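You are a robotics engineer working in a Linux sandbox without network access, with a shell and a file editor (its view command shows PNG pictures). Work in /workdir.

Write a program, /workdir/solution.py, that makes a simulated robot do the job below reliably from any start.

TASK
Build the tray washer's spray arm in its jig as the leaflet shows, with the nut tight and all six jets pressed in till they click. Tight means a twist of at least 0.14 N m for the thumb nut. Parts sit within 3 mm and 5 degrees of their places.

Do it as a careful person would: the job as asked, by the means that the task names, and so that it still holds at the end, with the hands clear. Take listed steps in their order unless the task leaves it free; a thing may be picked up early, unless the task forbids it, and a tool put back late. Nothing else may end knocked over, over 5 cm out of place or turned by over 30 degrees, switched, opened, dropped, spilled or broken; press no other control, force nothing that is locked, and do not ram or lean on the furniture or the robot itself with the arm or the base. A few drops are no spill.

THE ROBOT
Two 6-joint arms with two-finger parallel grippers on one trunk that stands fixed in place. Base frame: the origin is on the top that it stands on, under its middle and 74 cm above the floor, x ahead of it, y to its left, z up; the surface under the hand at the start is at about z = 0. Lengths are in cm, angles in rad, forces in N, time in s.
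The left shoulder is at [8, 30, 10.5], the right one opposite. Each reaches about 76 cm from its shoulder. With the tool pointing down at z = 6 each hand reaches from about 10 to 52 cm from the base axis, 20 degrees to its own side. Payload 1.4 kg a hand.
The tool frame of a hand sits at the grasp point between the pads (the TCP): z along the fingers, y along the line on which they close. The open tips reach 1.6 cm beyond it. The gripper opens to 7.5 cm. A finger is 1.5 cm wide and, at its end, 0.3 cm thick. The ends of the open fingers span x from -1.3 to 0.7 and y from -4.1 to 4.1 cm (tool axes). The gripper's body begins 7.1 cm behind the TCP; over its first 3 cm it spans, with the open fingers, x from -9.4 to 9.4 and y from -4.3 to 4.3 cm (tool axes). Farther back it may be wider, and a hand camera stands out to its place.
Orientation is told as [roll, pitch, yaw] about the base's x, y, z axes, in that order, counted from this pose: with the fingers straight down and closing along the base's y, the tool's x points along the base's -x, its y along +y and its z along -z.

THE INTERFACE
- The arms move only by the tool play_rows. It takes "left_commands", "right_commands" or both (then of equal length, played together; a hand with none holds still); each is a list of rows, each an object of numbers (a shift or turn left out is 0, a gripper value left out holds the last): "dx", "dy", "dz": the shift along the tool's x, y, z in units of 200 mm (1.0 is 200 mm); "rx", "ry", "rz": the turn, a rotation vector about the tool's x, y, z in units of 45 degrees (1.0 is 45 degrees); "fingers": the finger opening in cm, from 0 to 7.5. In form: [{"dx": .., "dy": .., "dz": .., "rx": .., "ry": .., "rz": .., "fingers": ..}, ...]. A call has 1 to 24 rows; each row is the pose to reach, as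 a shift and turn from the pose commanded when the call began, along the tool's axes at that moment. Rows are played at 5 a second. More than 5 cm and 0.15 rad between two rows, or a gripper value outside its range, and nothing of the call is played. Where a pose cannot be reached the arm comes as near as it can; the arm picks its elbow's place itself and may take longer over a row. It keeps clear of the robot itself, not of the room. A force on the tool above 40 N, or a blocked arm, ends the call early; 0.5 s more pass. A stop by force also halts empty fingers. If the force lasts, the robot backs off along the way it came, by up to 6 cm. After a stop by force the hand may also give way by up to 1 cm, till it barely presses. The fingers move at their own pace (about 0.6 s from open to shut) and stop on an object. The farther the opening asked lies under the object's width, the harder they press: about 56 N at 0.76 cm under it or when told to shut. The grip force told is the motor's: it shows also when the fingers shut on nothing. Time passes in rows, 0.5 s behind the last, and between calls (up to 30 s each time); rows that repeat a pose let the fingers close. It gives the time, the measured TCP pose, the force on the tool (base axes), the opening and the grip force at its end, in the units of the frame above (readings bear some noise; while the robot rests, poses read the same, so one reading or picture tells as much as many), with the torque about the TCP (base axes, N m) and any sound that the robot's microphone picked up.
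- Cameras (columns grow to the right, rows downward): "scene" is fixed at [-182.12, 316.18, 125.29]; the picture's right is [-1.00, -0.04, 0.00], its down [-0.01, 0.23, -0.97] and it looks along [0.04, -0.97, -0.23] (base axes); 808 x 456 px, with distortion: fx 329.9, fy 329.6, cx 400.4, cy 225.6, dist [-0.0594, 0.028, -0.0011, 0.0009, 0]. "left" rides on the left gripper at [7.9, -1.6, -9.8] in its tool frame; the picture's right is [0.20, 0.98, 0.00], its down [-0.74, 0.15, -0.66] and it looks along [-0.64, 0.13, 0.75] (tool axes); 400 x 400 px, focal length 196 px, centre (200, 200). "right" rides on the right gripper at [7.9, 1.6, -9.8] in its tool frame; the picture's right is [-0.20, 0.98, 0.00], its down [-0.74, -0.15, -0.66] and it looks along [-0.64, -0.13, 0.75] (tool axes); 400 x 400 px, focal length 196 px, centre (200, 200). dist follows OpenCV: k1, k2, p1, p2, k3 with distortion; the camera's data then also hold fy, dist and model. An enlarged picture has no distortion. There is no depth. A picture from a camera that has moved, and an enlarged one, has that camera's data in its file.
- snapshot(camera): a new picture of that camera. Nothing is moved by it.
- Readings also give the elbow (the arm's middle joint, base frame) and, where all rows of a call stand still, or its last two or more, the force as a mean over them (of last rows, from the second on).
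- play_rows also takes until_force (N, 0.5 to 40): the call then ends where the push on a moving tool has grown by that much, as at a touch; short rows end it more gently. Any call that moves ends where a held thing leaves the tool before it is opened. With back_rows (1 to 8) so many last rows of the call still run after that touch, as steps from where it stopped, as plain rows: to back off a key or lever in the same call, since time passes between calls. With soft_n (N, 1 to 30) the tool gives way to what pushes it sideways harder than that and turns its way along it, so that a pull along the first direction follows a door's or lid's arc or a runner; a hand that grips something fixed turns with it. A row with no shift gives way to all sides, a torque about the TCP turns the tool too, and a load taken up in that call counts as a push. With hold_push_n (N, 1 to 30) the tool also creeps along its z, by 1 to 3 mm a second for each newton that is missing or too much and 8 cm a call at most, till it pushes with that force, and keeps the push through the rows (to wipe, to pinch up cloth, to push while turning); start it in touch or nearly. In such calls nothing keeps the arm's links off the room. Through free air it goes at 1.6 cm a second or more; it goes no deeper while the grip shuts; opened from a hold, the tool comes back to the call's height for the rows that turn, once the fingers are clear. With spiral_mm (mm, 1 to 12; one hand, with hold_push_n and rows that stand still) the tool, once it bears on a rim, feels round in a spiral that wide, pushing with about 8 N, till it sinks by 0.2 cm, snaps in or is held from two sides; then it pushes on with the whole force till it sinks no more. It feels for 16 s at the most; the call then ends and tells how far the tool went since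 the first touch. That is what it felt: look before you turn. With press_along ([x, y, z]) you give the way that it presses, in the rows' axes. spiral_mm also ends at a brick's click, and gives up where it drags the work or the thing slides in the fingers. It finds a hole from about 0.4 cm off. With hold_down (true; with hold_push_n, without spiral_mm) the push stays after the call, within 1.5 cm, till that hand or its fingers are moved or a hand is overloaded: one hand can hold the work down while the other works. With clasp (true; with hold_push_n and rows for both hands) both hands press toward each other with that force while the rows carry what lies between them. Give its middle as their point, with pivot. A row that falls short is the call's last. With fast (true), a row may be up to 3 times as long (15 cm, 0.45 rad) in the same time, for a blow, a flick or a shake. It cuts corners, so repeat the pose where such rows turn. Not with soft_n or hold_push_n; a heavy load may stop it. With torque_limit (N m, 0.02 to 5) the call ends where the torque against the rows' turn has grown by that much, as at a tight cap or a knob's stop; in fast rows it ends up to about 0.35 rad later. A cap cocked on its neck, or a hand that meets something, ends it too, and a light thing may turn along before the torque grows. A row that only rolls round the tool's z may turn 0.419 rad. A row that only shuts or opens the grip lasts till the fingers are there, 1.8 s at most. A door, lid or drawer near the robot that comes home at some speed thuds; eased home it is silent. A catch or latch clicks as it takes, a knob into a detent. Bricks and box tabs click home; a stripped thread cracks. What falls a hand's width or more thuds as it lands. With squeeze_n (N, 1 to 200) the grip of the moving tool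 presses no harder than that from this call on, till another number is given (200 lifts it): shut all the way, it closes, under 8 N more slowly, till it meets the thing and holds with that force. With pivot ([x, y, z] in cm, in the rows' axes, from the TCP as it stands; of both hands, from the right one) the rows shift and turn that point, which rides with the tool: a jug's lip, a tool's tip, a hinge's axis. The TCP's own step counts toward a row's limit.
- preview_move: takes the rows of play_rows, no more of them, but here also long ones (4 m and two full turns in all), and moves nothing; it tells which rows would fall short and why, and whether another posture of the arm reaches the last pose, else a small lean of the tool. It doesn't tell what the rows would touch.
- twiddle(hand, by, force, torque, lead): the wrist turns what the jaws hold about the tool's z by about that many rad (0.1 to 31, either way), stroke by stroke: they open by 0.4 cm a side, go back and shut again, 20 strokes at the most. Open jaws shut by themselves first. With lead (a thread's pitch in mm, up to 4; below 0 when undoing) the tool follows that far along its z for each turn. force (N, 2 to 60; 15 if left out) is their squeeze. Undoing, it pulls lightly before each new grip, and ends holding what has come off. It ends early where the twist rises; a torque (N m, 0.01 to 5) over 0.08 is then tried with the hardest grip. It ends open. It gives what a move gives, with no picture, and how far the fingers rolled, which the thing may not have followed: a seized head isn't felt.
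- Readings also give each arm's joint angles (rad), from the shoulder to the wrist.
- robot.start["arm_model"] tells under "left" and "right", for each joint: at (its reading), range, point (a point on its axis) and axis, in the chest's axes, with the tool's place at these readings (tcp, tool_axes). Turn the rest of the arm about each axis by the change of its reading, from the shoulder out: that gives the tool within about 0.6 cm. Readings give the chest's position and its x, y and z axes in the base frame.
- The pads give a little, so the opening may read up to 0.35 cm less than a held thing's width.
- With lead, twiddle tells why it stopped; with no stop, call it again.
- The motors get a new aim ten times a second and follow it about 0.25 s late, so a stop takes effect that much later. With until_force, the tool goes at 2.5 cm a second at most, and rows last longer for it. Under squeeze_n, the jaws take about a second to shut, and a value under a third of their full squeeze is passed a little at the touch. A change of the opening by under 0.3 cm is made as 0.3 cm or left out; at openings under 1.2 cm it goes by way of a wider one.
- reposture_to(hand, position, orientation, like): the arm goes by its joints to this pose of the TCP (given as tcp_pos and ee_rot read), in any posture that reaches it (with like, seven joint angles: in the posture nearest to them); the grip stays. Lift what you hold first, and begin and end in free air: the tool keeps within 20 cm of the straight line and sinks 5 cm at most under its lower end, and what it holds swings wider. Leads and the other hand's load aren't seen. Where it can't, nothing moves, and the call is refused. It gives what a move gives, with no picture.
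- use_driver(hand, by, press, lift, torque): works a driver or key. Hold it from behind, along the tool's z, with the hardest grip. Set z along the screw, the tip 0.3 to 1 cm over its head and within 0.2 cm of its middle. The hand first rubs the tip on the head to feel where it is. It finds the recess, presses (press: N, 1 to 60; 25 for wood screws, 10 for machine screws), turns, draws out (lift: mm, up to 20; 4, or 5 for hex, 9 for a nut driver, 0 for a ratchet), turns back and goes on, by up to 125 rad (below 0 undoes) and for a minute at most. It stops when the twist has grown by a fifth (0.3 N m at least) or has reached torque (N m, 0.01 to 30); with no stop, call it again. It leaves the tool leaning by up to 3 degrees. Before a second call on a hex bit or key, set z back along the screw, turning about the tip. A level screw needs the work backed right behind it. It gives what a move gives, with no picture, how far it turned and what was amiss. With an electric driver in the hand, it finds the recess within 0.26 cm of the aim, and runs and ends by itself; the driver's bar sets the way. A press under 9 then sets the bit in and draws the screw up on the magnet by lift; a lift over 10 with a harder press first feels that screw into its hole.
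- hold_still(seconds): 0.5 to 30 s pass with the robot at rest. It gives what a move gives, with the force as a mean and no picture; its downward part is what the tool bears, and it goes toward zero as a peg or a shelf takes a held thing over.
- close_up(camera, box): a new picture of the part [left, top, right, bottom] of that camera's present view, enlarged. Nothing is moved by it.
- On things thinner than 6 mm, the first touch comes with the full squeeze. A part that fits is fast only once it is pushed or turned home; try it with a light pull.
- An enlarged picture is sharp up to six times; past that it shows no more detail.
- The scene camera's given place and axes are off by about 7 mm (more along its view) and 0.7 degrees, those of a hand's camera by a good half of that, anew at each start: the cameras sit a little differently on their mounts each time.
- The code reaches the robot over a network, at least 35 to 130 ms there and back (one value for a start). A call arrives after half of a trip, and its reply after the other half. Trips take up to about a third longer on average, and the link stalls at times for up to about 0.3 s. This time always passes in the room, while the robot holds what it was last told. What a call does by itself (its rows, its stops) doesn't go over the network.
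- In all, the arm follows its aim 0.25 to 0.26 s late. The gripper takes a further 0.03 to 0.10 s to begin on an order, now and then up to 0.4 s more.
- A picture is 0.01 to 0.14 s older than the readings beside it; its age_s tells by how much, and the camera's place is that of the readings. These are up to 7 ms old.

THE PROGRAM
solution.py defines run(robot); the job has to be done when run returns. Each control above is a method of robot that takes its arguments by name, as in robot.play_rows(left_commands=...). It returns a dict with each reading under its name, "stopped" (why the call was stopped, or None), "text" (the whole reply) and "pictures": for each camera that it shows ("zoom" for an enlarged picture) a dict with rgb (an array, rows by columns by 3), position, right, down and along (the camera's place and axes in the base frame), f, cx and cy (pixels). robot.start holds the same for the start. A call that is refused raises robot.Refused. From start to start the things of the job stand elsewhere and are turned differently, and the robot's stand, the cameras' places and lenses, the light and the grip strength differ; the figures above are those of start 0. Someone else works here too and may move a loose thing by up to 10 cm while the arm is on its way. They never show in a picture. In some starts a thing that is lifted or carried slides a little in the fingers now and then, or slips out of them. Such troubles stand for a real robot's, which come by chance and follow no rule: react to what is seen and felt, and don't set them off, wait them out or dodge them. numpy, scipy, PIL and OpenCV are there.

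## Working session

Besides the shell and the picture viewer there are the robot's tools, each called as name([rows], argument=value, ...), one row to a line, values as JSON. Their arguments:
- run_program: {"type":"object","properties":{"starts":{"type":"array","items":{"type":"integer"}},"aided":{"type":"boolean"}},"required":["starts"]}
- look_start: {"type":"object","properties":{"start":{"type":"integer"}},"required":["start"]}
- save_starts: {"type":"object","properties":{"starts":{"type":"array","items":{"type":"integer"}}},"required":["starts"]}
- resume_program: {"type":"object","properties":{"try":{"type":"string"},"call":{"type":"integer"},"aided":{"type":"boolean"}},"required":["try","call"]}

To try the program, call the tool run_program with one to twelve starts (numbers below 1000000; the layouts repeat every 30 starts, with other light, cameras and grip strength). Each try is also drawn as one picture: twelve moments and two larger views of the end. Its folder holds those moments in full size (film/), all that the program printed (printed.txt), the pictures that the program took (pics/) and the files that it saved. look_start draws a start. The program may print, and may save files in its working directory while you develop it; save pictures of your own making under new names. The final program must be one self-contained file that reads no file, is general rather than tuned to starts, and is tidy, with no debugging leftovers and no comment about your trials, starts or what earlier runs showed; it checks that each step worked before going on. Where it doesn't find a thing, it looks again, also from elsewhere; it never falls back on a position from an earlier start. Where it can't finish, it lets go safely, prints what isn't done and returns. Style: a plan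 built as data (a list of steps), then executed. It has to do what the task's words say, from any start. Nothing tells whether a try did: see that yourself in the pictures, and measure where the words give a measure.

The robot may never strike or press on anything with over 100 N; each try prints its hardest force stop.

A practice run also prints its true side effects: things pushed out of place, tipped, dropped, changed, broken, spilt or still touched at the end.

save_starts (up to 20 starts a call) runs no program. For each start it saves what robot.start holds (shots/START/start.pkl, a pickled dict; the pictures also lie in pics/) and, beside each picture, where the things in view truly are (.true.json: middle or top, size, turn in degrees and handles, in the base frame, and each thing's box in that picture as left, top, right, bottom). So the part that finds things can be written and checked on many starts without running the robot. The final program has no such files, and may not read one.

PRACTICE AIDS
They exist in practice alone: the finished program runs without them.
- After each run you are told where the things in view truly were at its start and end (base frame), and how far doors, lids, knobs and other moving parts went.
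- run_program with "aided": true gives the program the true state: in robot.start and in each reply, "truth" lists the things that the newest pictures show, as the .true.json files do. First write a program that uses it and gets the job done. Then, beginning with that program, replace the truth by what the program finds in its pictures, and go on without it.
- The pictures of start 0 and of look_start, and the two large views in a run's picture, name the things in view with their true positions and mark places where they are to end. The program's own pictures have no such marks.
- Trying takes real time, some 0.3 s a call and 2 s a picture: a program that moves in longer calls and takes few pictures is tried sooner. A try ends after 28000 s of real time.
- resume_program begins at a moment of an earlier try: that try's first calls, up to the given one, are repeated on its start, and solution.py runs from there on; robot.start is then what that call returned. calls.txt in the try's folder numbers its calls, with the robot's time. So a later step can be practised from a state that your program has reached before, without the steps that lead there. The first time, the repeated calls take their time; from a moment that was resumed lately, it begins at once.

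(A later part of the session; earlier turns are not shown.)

```bash
cd /workdir && ls && wc -l src/* && cat dev/build.py
```

```text
dev
pics
runs
shots
solution.py
src
src_v1
src_v2
src_v3
src_v4
src_v5
src_v7
src_v8
start0
   191 src/a_geometry.py
   150 src/b_models.py
   266 src/c_estimation.py
   259 src/d_pictures.py
   519 src/e_finding.py
   408 src/f_planning.py
   184 src/g_moving.py
   357 src/h_handling.py
   199 src/i_job.py
  2533 total
"""build.py [extra.py]: concatenates src into solution.py with dev hooks; build.py final: the tidy file."""
import glob,sys,re
src=''.join(open(f).read() for f in sorted(glob.glob('/workdir/src/[a-y]_*.py')))
if sys.argv[1:]==['final']:
    import ast
    lines=src.split('\n'); drop=set()
    for n in ast.walk(ast.parse(src)):
        if isinstance(n,ast.Expr) and isinstance(n.value,ast.Call) and getattr(n.value.func,'id','')in('say','mark'):
            drop|=set(range(n.lineno-1,n.end_lineno))
    src='\n'.join(l for i,l in enumerate(lines) if i not in drop)
else:
    src+='\n\n'+open('/workdir/dev/hooks.py').read()
    for f in sys.argv[1:]: src+='\n\n'+open(f).read()
compile(src,'solution.py','exec')
open('/workdir/solution.py','w').write(src); print(len(src.split('\n')),'lines')
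```

```bash
cd /workdir && cat src/i_job.py
```

```text
# ------------------------------------------------------------------------------------------------
# The job
# ------------------------------------------------------------------------------------------------

class Fitter(Hands):
    """The steps of the job.  Each makes one attempt and tells whether the step is done."""

    def __init__(self, robot):
        super().__init__(robot)
        self.target, self.fumbles = None, 0

    def find_things(self):
        def known():
            return all(map(self.scene.one, PATTERNS)) and not self.scene.missing()

        if self.scene.table is None:
            self.first_survey()
        else:
            self.survey(known)
        return known() or (self.surveys > 0 and all(map(self.scene.one, ("jig", "tube"))))

    def clear_jig(self):
        """Lays aside the parts that lie where the arm is to be built, or against other parts."""
        def leans(thing):
            if not thing.inspected:
                return scene.neighbour(thing, 1.0)
            return thing.corners[:, 2].min() > 0.6 or thing.kind in JETS and scene.neighbour(thing, 0.2)

        scene = self.scene
        return not self.make_room(None, lambda thing: scene.off_site(thing) < 0 or leans(thing))

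    def fit(self, kind):
        """Puts one part of a kind into its seat."""
        if self.make_room(kind, lambda thing: thing.kind != kind and self.scene.off_site(thing) < -0.5):
            return False
        parts = [thing for thing in self.scene.every(kind) if thing.seat is None]
        if not parts:
            self.search(kind)
            return False
        thing = self.target = min(parts, key=lambda part: (
            not part.hand, part.setbacks, part is not self.target, not part.inspected))
        seats = self.planner.first_seats(thing, seats_for(self.scene, kind))
        if not thing.hand and not thing.inspected:
            self.inspect(thing)
        if thing.kind != kind or not (thing.hand or self.take(thing, seats)):
            return False
        cost, seat, angle = self.planner.best_seat(thing.hand, thing, seats)
        if np.isinf(cost):
            self.fumbles = 2
            raise Trouble(f"the {kind} cannot be fitted as it is held")
        self.insert(thing.hand, thing, seat, angle)
        return True

    def tighten(self, kind):
        self.target = self.scene.one(kind)
        if not self.screw(self.target):
            raise Trouble(f"the {kind} jams above its seat")
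        return True

    def rest(self):
        self.free_hands()
        for arm in self.arms:
            self.park(arm)
        return True

    def take(self, thing, seats):
        """Picks a thing up.  Tells whether it is held for one of the seats; else it has been laid
        where it can be taken better."""
        move = self.planner.plan(thing, seats)
        if move.arm is None:
            self.scene.blame_neighbour(thing, 3.0)
            raise Trouble(f"no hand can take the {thing.kind}")
        self.fumbles = 0
        self.pick(move.arm, thing, move.grasp)
        if move.spot is not None:
            self.lay_down(move.arm, thing, move.spot)
        return move.spot is None

    def make_room(self, wanted, bars):
        """Works on what comes before fitting a wanted kind: finding a part that was lost, and laying
        aside those that bar the work or another part.  Tells whether there was anything to do."""
        things = [thing for thing in self.scene.loose()
                  if (thing.in_the_way or bars(thing)) and thing.setbacks < 4]
        if self.free_hands(None if things else wanted):
            return True
        if self.target and self.target not in self.scene.things:
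            self.search(self.target.kind)
            return True
        if things:
            thing = self.target = max(things, key=lambda t: (t.in_the_way, t.inspected, t.middle[2]))
            if thing.inspected:
                self.take(thing, ())
            else:
                self.inspect(thing)
        return bool(things)

    def free_hands(self, wanted=None):
        """Lays down what the hands hold, unless it is of the wanted kind and held well; tells
        whether there was anything."""
        held = [thing for thing in self.scene.things if thing.hand
                and not (thing.kind == wanted and thing.grasp.square and self.fumbles < 2)]
        for thing in held:
            seats = seats_for(self.scene, wanted) if thing.kind == wanted else ()
            move = self.planner.detour(thing, [(0, thing.hand, thing.grasp)],
                                       self.planner.homeward(thing, seats))
            if move.arm is None:
                raise Trouble(f"there is no place for the {thing.kind}")
            self.lay_down(thing.hand, thing, move.spot)
        return bool(held)

    def search(self, kind):
        """Looks for a part: round the place where one was lost, among the things of its colour,
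        and all over the table."""
        def found():
            return len(self.scene.every(kind)) >= wanted

        wanted = min(len(self.scene.every(kind)) + 1, COUNTS.get(kind, 1))
        lost, self.target = self.target, None
        if lost and lost not in self.scene.things:
            arm, tool = self.planner.viewpoint(lost, distances=(15, 19))
            if arm:
                self.travel(arm, tool, 7.5)
                self.scene.review([self.snap(arm)])
        for thing in self.scene.loose():
            if not (found() or thing.inspected) and COLOURS.get(thing.kind) == COLOURS.get(kind):
                self.inspect(thing)
        if not found():
            self.survey(found)

    def recover(self):
        """Takes the hands clear after a failed attempt, and notes what they have lost."""
        self.fumbles += 1
        if self.target:
            self.target.setbacks += 1
            self.scene.fallen.add(self.target.kind)
        for arm in self.arms:
            thing = self.load(arm)
            if arm.way_out is not None and thing:
                self.ease(arm)
            if thing and arm.gap < EMPTY:
                thing.pass_to(None)
                thing.put(spot_at(*thing.middle[:2], 0) @ RESTS[thing.kind][0], ROUGHLY)
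                self.scene.things.remove(thing)
            elif not thing and arm.grip > 5:
                self.set_fingers(arm, arm.gap + 1.0, squeeze_n=FULL_GRIP)
            if arm.way_out is not None:
                way_out, arm.way_out = arm.way_out, None
                self.glide(arm, arm.pose_at(way_out), 0.5, rounds=3)


Step = collections.namedtuple("Step", "words action arguments attempts")

PLAN = [
    Step("find the jig and the parts", Fitter.find_things, (), 4),
    Step("clear the jig", Fitter.clear_jig, (), 40),
    Step("set the axle into the jig's pocket", Fitter.fit, ("axle",), 16),
    Step("put the bearing ring over the axle", Fitter.fit, ("ring",), 16),
    Step("lay the spray tube over the axle", Fitter.fit, ("tube",), 16),
    Step("put the thumb nut on", Fitter.fit, ("nut",), 16),
    Step("tighten the thumb nut", Fitter.tighten, ("nut",), 4),
    *[Step("push an end stopper in", Fitter.fit, ("stopper",), 16)] * COUNTS["stopper"],
    *[Step("press a blue jet in", Fitter.fit, ("blue jet",), 16)] * COUNTS["blue jet"],
    *[Step("press a red jet in", Fitter.fit, ("red jet",), 16)] * COUNTS["red jet"],
    Step("take the hands clear", Fitter.rest, (), 3),
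]


def carry_out(fitter, step):
    """Makes attempts at a step; gives None when it is done, else the last trouble."""
    trouble, shaken = "it took too many attempts", False
    for _ in range(step.attempts):
        try:
            if shaken:
                shaken = False
                fitter.recover()
            if step.action(fitter, *step.arguments):
                return None
        except (Trouble, fitter.robot.Refused, ArithmeticError, ValueError, cv2.error) as error:
            say("# TROUBLE", step.words, repr(error))
            trouble, shaken = str(error), True
    return trouble


def run(robot):
    execute(Fitter(robot), PLAN)


def execute(fitter, plan):
    for number, step in enumerate(plan):
        mark(number, step)
        trouble = carry_out(fitter, step)
        if trouble:
            print(f"Stopped, as {trouble}. Not done:", "; ".join(left.words for left in plan[number:]))
            carry_out(fitter, Step("back off", lambda fitter: fitter.recover() or True, (), 2))
            carry_out(fitter, PLAN[-1])
            return
    print("The spray arm is built.")
```

```bash
cd /workdir && cat src/h_handling.py
```

```text
# ------------------------------------------------------------------------------------------------
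# Handling the parts
# ------------------------------------------------------------------------------------------------

FULL_GRIP = 200                     # lifts the limit on the squeeze
EMPTY = 0.5                         # an opening at which the fingers hold nothing
# The push that tells a hole from its rim, and the hardest push of each try at a firm fit.  The red
# jets' holes lie beyond the jig's rests, where a hard push would tip the tube.
PROBE = {"stopper": 18, "blue jet": 23, "red jet": 12}
PUSHES = {"stopper": (33, 36, 38), "blue jet": (33, 36, 38), "red jet": (23, 26, 30)}
HOPS = np.vstack([np.zeros(3), circle(0.22, corners=6), circle(0.42, corners=9)])
FLEX = 0.04                         # how far the readings run ahead of the pads, per newton
TWIST = 0.33                        # the nut's 0.14 N m, the wrist's friction, and a reserve


class Hands(Body):
    """What the robot can do with a single part."""

    def look(self, arm, thing, least=0.5):
        """Measures a thing in an enlarged picture; tells whether it is where it was expected."""
        picture = self.snap(arm) if thing.kind == "tube" else self.zoom(arm, thing.corners)
        return self.scene.measure(picture, thing, least,
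                                  lambda: thing.stir(SLID if thing.hand else NUDGED))

    def inspect(self, thing):
        """Takes a close look at how a loose thing lies; if it may have toppled, from two sides."""
        scene, kind, pictures = self.scene, thing.kind, []
        for _ in range(2):
            arm, tool = self.planner.viewpoint(thing, [picture.camera[:3, 3] for picture in pictures])
            if arm is None:
                scene.things.remove(thing)
                raise Trouble(f"no hand can look at the {thing.kind}")
            self.travel(arm, tool, 6.0)
            whole = self.snap(arm)
            scene.review([whole], but=thing)
            if thing.kind == "tube":
                pictures.insert(0, whole)
                quality = scene.identify_tube(pictures, thing)
            else:
                pictures.insert(0, self.zoom(arm, thing.corners, 1.8))
                quality = scene.identify(pictures, thing)
            if quality < 0.4 or quality > 0.8 and thing.rest == 0 and thing.kind not in scene.fallen:
                break
        if quality <= 0.5:
            thing.kind = kind
            scene.things.remove(thing)
            scene.blame_neighbour(thing, 1.5)
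            raise Trouble(f"the {kind} is not where it seemed to be")
        thing.inspected = True

    def pick(self, arm, thing, grasp):
        """Takes a thing from where it lies and lifts it."""
        def over(height):
            return shift(z=height) @ thing.pose @ grasp.tool

        thing.inspected = False
        thing.tried.append((arm, grasp.tool))
        self.travel(arm, over(LIFT), self.planner.opening(arm, thing, grasp))
        arm.way_out = arm.joints
        if not self.look(arm, thing):
            raise Trouble(f"the {thing.kind} does not lie as expected")
        self.glide(arm, over(LIFT), 0.3)
        for height, within in ((1.6, 0.15), (0, 0.08)):
            if self.glide(arm, over(height), within, rounds=4, until_force=20):
                raise Trouble("the fingers have met something")
            self.look(arm, thing)
        self.glide(arm, over(0), 0.1, rounds=2)
        say("# at grasp", six(inv(over(0)) @ arm.pose))
        if norm((over(0) - arm.pose)[:3, 3]) > 0.6:
            raise Trouble(f"the hand does not get to the {thing.kind}")
        self.grip(arm, thing, grasp)
        taken = arm.pose
        self.withdraw(arm, LIFT * Z)
        if arm.gap < EMPTY or grasp.square and not self.has_hold(arm, thing):
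            self.set_down(arm, thing, taken, taken @ inv(grasp.tool))
            raise Trouble(f"the {thing.kind} has slipped in the fingers")

    def grip(self, arm, thing, grasp):
        """Shuts the fingers, which centres the thing between them."""
        self.set_fingers(arm, 0)
        if arm.gap < EMPTY:
            raise Trouble(f"the fingers have missed the {thing.kind}")
        width = arm.gap + 0.12
        thing.pass_to(arm)
        say("# grip", thing.kind, arm.gap, grasp.width, six(thing.value @ grasp.tool))
        thing.grasp = grasp._replace(width=width, square=grasp.square and abs(width - grasp.width) < 0.35)
        if thing.grasp.square:
            thing.stir((0.04, 0.6, 0.04, 0.08, 0.03, 0.4))
            self.scene.belief.absorb(
                lambda: six(thing.value @ grasp.tool)[1::2] / (0.03, 0.015, 0.015), [thing])

    def has_hold(self, arm, thing):
        """Finds out how a thing sits in the fingers; tells whether it is still square in them."""
        thing.stir(0.06 * SLID)
        if not (thing.grasp.square and abs(arm.gap + 0.12 - thing.grasp.width) < 0.35
                and self.look(arm, thing)):
            thing.grasp = thing.grasp._replace(square=False)
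        return thing.grasp.square

    def withdraw(self, arm, way):
        self.glide(arm, pose(way) @ arm.pose, 0.5, rounds=2)
        arm.way_out = None

    def let_go(self, arm, thing):
        """Opens the fingers a little."""
        self.ease(arm)
        thing.pass_to(None)
        self.set_fingers(arm, max(thing.grasp.width, arm.gap) + 0.8)

    def touch(self, arm, tool, direction, end, steered):
        """Moves in short steps along a line of poses, tool(way left), till the way left is down to
        an end or the tool bears on something.  Beyond steered it lets itself be led aside.  Gives
        the way left."""
        def left():
            return (tool(0) - arm.pose)[:3, 3] @ direction

        friction, lag = 1.0, 0.0
        while left() > end + 0.03 and lag < 1.7:
            before = left()
            step = min(before - end + 0.08, 0.3 if before > steered - 0.6 else 0.6)
            target = tool(before - step)
            if before < steered:
                target[:3, 3] = arm.pose[:3, 3] + step * direction
            stopped = self.step_to(arm, target)
            moved, push = before - left(), -arm.force @ direction
            lag = max(lag + step - moved, 0)
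            say("#  touch left %.2f lag %.2f" % (left(), lag), six(inv(tool(left())) @ arm.pose),
                arm.force)
            if stopped or (moved < step / 2 and push > friction + 4):
                break
            if moved > step / 2:
                friction = np.clip(push, 1, 4)
        return left()

    def push(self, arm, tool, direction, hardest):
        """Pushes on along a line of poses, harder and harder, till the part snaps in or has slid
        to its end.  Gives the way left."""
        def left():
            return (tool(0) - arm.pose)[:3, 3] @ direction

        force, sliding = max(-arm.force @ direction, 5), np.inf
        snaps = self.load(arm).kind in JETS
        while force < hardest + 1 and "snap" not in self.heard:
            before = left()
            if before < -0.4 - FLEX * force or (before < 0 and force > sliding + 7 and not snaps):
                break
            posture = arm.joints_for(tool(before - 0.15))
            stopped = self.bear(arm, posture + arm.chain.lead(posture, force * direction))
            say("#  push %.0f left %.2f" % (force, left()), six(inv(tool(left())) @ arm.pose),
                arm.force, self.heard)
            if stopped:
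                break
            if before - left() > 0.25:
                sliding = force
            else:
                force += 2
        self.ease(arm)
        say("# eased %.2f" % left(), arm.force)
        return -np.inf if "snap" in self.heard else left()

    def lay_down(self, arm, thing, spot):
        """Carries a held thing to a spot on the table and lays it down."""
        tool = spot @ thing.grasp.laid
        self.travel(arm, shift(z=LIFT) @ tool)
        self.set_down(arm, thing, tool, tool @ inv(thing.grasp.tool))
        thing.inspected = (thing.kind not in self.scene.fallen and off_rest(thing.kind, thing.pose) < 0.1
                           and self.look(arm, thing, 0.7))
        thing.in_the_way, thing.tried = False, []

    def set_down(self, arm, thing, tool, place):
        """Lowers the tool toward a pose till the held thing bears, lets go, draws out a finger that
        lies under it, and rises again."""
        def over(height):
            return shift(z=height) @ tool

        arm.way_out = arm.joints
        if arm.gap < EMPTY:
            raise Trouble(f"the {thing.kind} has slipped out of the fingers")
        if thing.grasp.square:
            sag = -carry(tool @ thing.value, thing.shape.corners)[:, 2].min()
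            self.glide(arm, over(0.7 + max(sag, 0)), 0.2, rounds=2)
        self.touch(arm, over, -Z, -0.4, 0.3)
        self.let_go(arm, thing)
        thing.put(place, (0.4, 0.4, 0.03, 0.01, 0.01, 0.1))
        if abs(tool[2, 1]) > 0.5:
            self.glide(arm, arm.pose @ shift(z=-2.5), 0.5, rounds=2)
        self.withdraw(arm, LIFT * Z)

    def sight(self, arm, thing, seat, reach=2.2, slack=None):
        """Measures a part and its seat in one picture; tells whether both were there."""
        reach = max(reach, 0.7 * thing.shape.radius)
        spots = [seat.pose(0, before)[:3, 3] + seat.base.pose[:3, :3] @ side
                 for before in (0, seat.mouth) for side in (reach * X, -reach * X, 2.2 * Y, -2.2 * Y)]
        picture = self.zoom(arm, np.vstack(spots + [thing.pose[:3, 3]]), 0.3)
        others = self.scene.every("jig") + seat.things + self.scene.fitted("nut", "stopper", *JETS)
        found = [self.scene.measure(picture, other, slack=slack if other is seat.base else None)
                 for other in dict.fromkeys(others) if other is not thing]
        slack = functools.partial(thing.stir, SLID) if thing.hand else None
        return self.scene.measure(picture, thing, slack=slack) and any(found)

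    def approach(self, arm, thing, seat, tool):
        """Carries a held part to its seat; a jet stops first where it does not hide its hole."""
        stops = [tool(seat.clear + 1.3)]
        if thing.kind in JETS:
            back = unit((stops[0] @ arm.mount.value)[:3, 1] * (1, 1, 0))
            aside = np.array([pose(way * back + 1.3 * Z) @ stops[0] for way in (3.0, 2.0)])
            stops = [*aside[np.isfinite(self.planner.rate(arm, aside, arm.gap, Z, [thing]))], *stops]
        self.travel(arm, stops[0])
        arm.way_out = arm.joints
        if not self.has_hold(arm, thing):
            raise Trouble(f"the {thing.kind} has slipped in the fingers")
        self.scene.settle()
        self.scene.review([self.snap(arm)])
        if len(stops) > 1:
            self.sight(arm, thing, seat, 4.0, arm.stray)
            self.glide(arm, tool(seat.clear + 1.3), 0.2, rounds=2)
            arm.way_out = arm.joints

    def line_up(self, arm, thing, seat, tool):
        """Brings a held part in line with its seat, just short of it."""
        for before in (0.9, 0.6, 0.4, 0.3, 0.3, 0.3):
            thing.stir(0.06 * SLID)
            wide = before > 0.5 or seat.mouth < seat.clear
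            if not self.sight(arm, thing, seat, 6.2 if wide else 2.2) and before < 0.5:
                raise Trouble(f"the {thing.kind} and its seat do not show")
            miss = norm(np.cross((tool(0) - arm.pose)[:3, 3], seat.direction))
            say("# miss", miss)
            if before < 0.35 and miss < 0.07:
                break
            self.glide(arm, tool(seat.clear + before), 0.05, rounds=2)
        mark("aimed")

    def enter(self, arm, thing, seat, tool):
        """Starts a part into its seat; where it meets the rim, it tries a little to each side.
        Gives the line of poses that has led in, and the way left."""
        def line(before):
            return pose(aside) @ tool(before)

        direction, entered = seat.direction, min(seat.stop + 0.25, seat.mouth - 0.3)
        self.heard, left = "", seat.clear
        for aside in carry(swing(Z, direction), HOPS if thing.setbacks else HOPS[:7]):
            if aside.any():
                say("# hop", aside)
                self.glide(arm, line(left + 0.45), 0.05, rounds=3)
            left = self.touch(arm, line, direction, seat.stop - 0.4, seat.mouth - 0.1)
            if seat.firm:
                tries = min(thing.setbacks, 2)
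                pushed = self.push(arm, line, direction, PUSHES[thing.kind][tries] if left < entered
                                   else PROBE[thing.kind] * (1 + 0.25 * tries))
                if pushed < left - 0.25:
                    return line, pushed
                if pushed < seat.mouth - 0.75:
                    raise Trouble(f"the {thing.kind} is wedged in its seat")
            elif left < entered:
                return line, left
            self.ease(arm)
        raise Trouble(f"the {thing.kind} does not go in")

    def hangs_back(self, arm, thing, seat):
        """Whether a picture shows that a part has given way in the fingers instead of going in."""
        thing.stir(SLID)
        return self.sight(arm, thing, seat) and seat.way_left(thing) > seat.mouth - 0.15

    def insert(self, arm, thing, seat, angle):
        """Brings a held part home into its seat, lets it go and checks how it sits."""
        def tool(before):
            return seat.pose(angle, before) @ inv(thing.value)

        thing.angle = angle
        self.approach(arm, thing, seat, tool)
        self.line_up(arm, thing, seat, tool)
        line, left = self.enter(arm, thing, seat, tool)
        pushes = PUSHES.get(thing.kind, (0,))
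        for hardest in pushes:
            if (seat.firm and (left > 0 or thing.kind in JETS)
                    and self.push(arm, line, seat.direction, hardest) > seat.mouth - 1.2
                    and self.hangs_back(arm, thing, seat)):
                raise Trouble(f"the {thing.kind} is stuck before its seat")
            self.let_go(arm, thing)
            self.withdraw(arm, 2.5 * Z)
            left = self.check_seat(arm, thing, seat, 0 if seat.firm else seat.stop)
            home = "snap" in self.heard if thing.kind in JETS else left < seat.limit
            if home or left > seat.mouth or hardest == pushes[-1]:
                break
            arm.way_out = arm.joints
            self.glide(arm, thing.pose @ thing.grasp.tool, 0.1, until_force=20)
            self.grip(arm, thing, thing.grasp)
        if not home and not (seat.firm and left < seat.mouth - 0.25):
            thing.stir(ROUGHLY)
            raise Trouble(f"the {thing.kind} does not sit as it should")
        if not home:
            print(f"A {thing.kind} is in its hole, but it may not be all the way home.")
        thing.seat = seat

    def check_seat(self, arm, thing, seat, guess):
        """Measures how far before its end a part is in its seat; inf if it does not show there."""
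        self.scene.settle()
        thing.shape = FITTED.get(thing.kind, thing.shape)
        for retry in (False, True):
            if retry:
                self.glide(arm, shift(z=1.5) @ arm.pose, 0.5, rounds=1)
            self.scene.belief.recast(thing, lambda: seat.pose(thing.angle, guess), seat.things)
            thing.loosen(np.r_[np.where(seat.way, 0.2 + retry, 0.05), 0.01, 0.01,
                               0.03 / thing.shape.radius])
            if self.sight(arm, thing, seat):
                say("# seated", six(inv(seat.pose(thing.angle)) @ thing.pose))
                return seat.way_left(thing)
        return np.inf

    def screw(self, nut):
        """Turns the nut down its thread, stroke by stroke, till it is tight."""
        seat, hold = nut.seat, grasps("nut")[0].tool
        arm, turns = self.planner.stroke(nut, hold)
        left = seat.way_left(nut)
        if len(turns) < 6:
            raise Trouble("no hand can turn the nut")

        def tool(angle, above=0.0):
            return seat.pose(angle, max(left, 0) + above) @ hold

        def sweep(angles, **options):
            return self.play(arm, arm.joints_for(np.array([tool(a) for a in angles])), **options)

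        self.travel(arm, tool(turns[0], 2.5), 4.4)
        arm.way_out = arm.joints
        for _ in range(int(70 / (turns[0] - turns[-1]))):
            left = self.check_seat(arm, nut, seat, left)
            if left > 1.2:
                raise Trouble("the nut is not on its thread")
            self.glide(arm, tool(turns[0]), 0.1, rounds=3)
            self.set_fingers(arm, 0, squeeze_n=36)
            if left > 0.35:
                self.step_to(arm, shift(z=-0.45) @ arm.pose)
            stopped = sweep(turns[1:], torque_limit=0.2)
            angle = turns[np.argmin([norm(tool(a) - arm.pose) for a in turns])]
            say("# stroke", left, stopped, angle - turns[0], arm.torque, arm.force)
            tight = bool(stopped) and self.twist(arm, seat, angle - turns[-1])
            self.set_fingers(arm, 4.4, squeeze_n=FULL_GRIP)
            if tight:
                self.withdraw(arm, 2.5 * Z)
                return min(left, self.check_seat(arm, nut, seat, 0)) < 0.3
            sweep(turns[turns >= angle][::-1])
            self.glide(arm, tool(turns[0]), 0.15, rounds=2)
        raise Trouble("the nut does not get tight")

    def twist(self, arm, seat, most):
        """Turns the nut on in small steps; tells whether it takes the twist for tight."""
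        self.set_fingers(arm, 0, squeeze_n=FULL_GRIP)
        axis = seat.pose(0)
        for _ in range(min(int(most / 0.04) + 3, 16)):
            say("#  twist", arm.torque)
            if arm.torque[2] > TWIST:
                return True
            self.step_to(arm, axis @ turn(-Z * 0.04) @ inv(axis) @ arm.pose)
        return False
```

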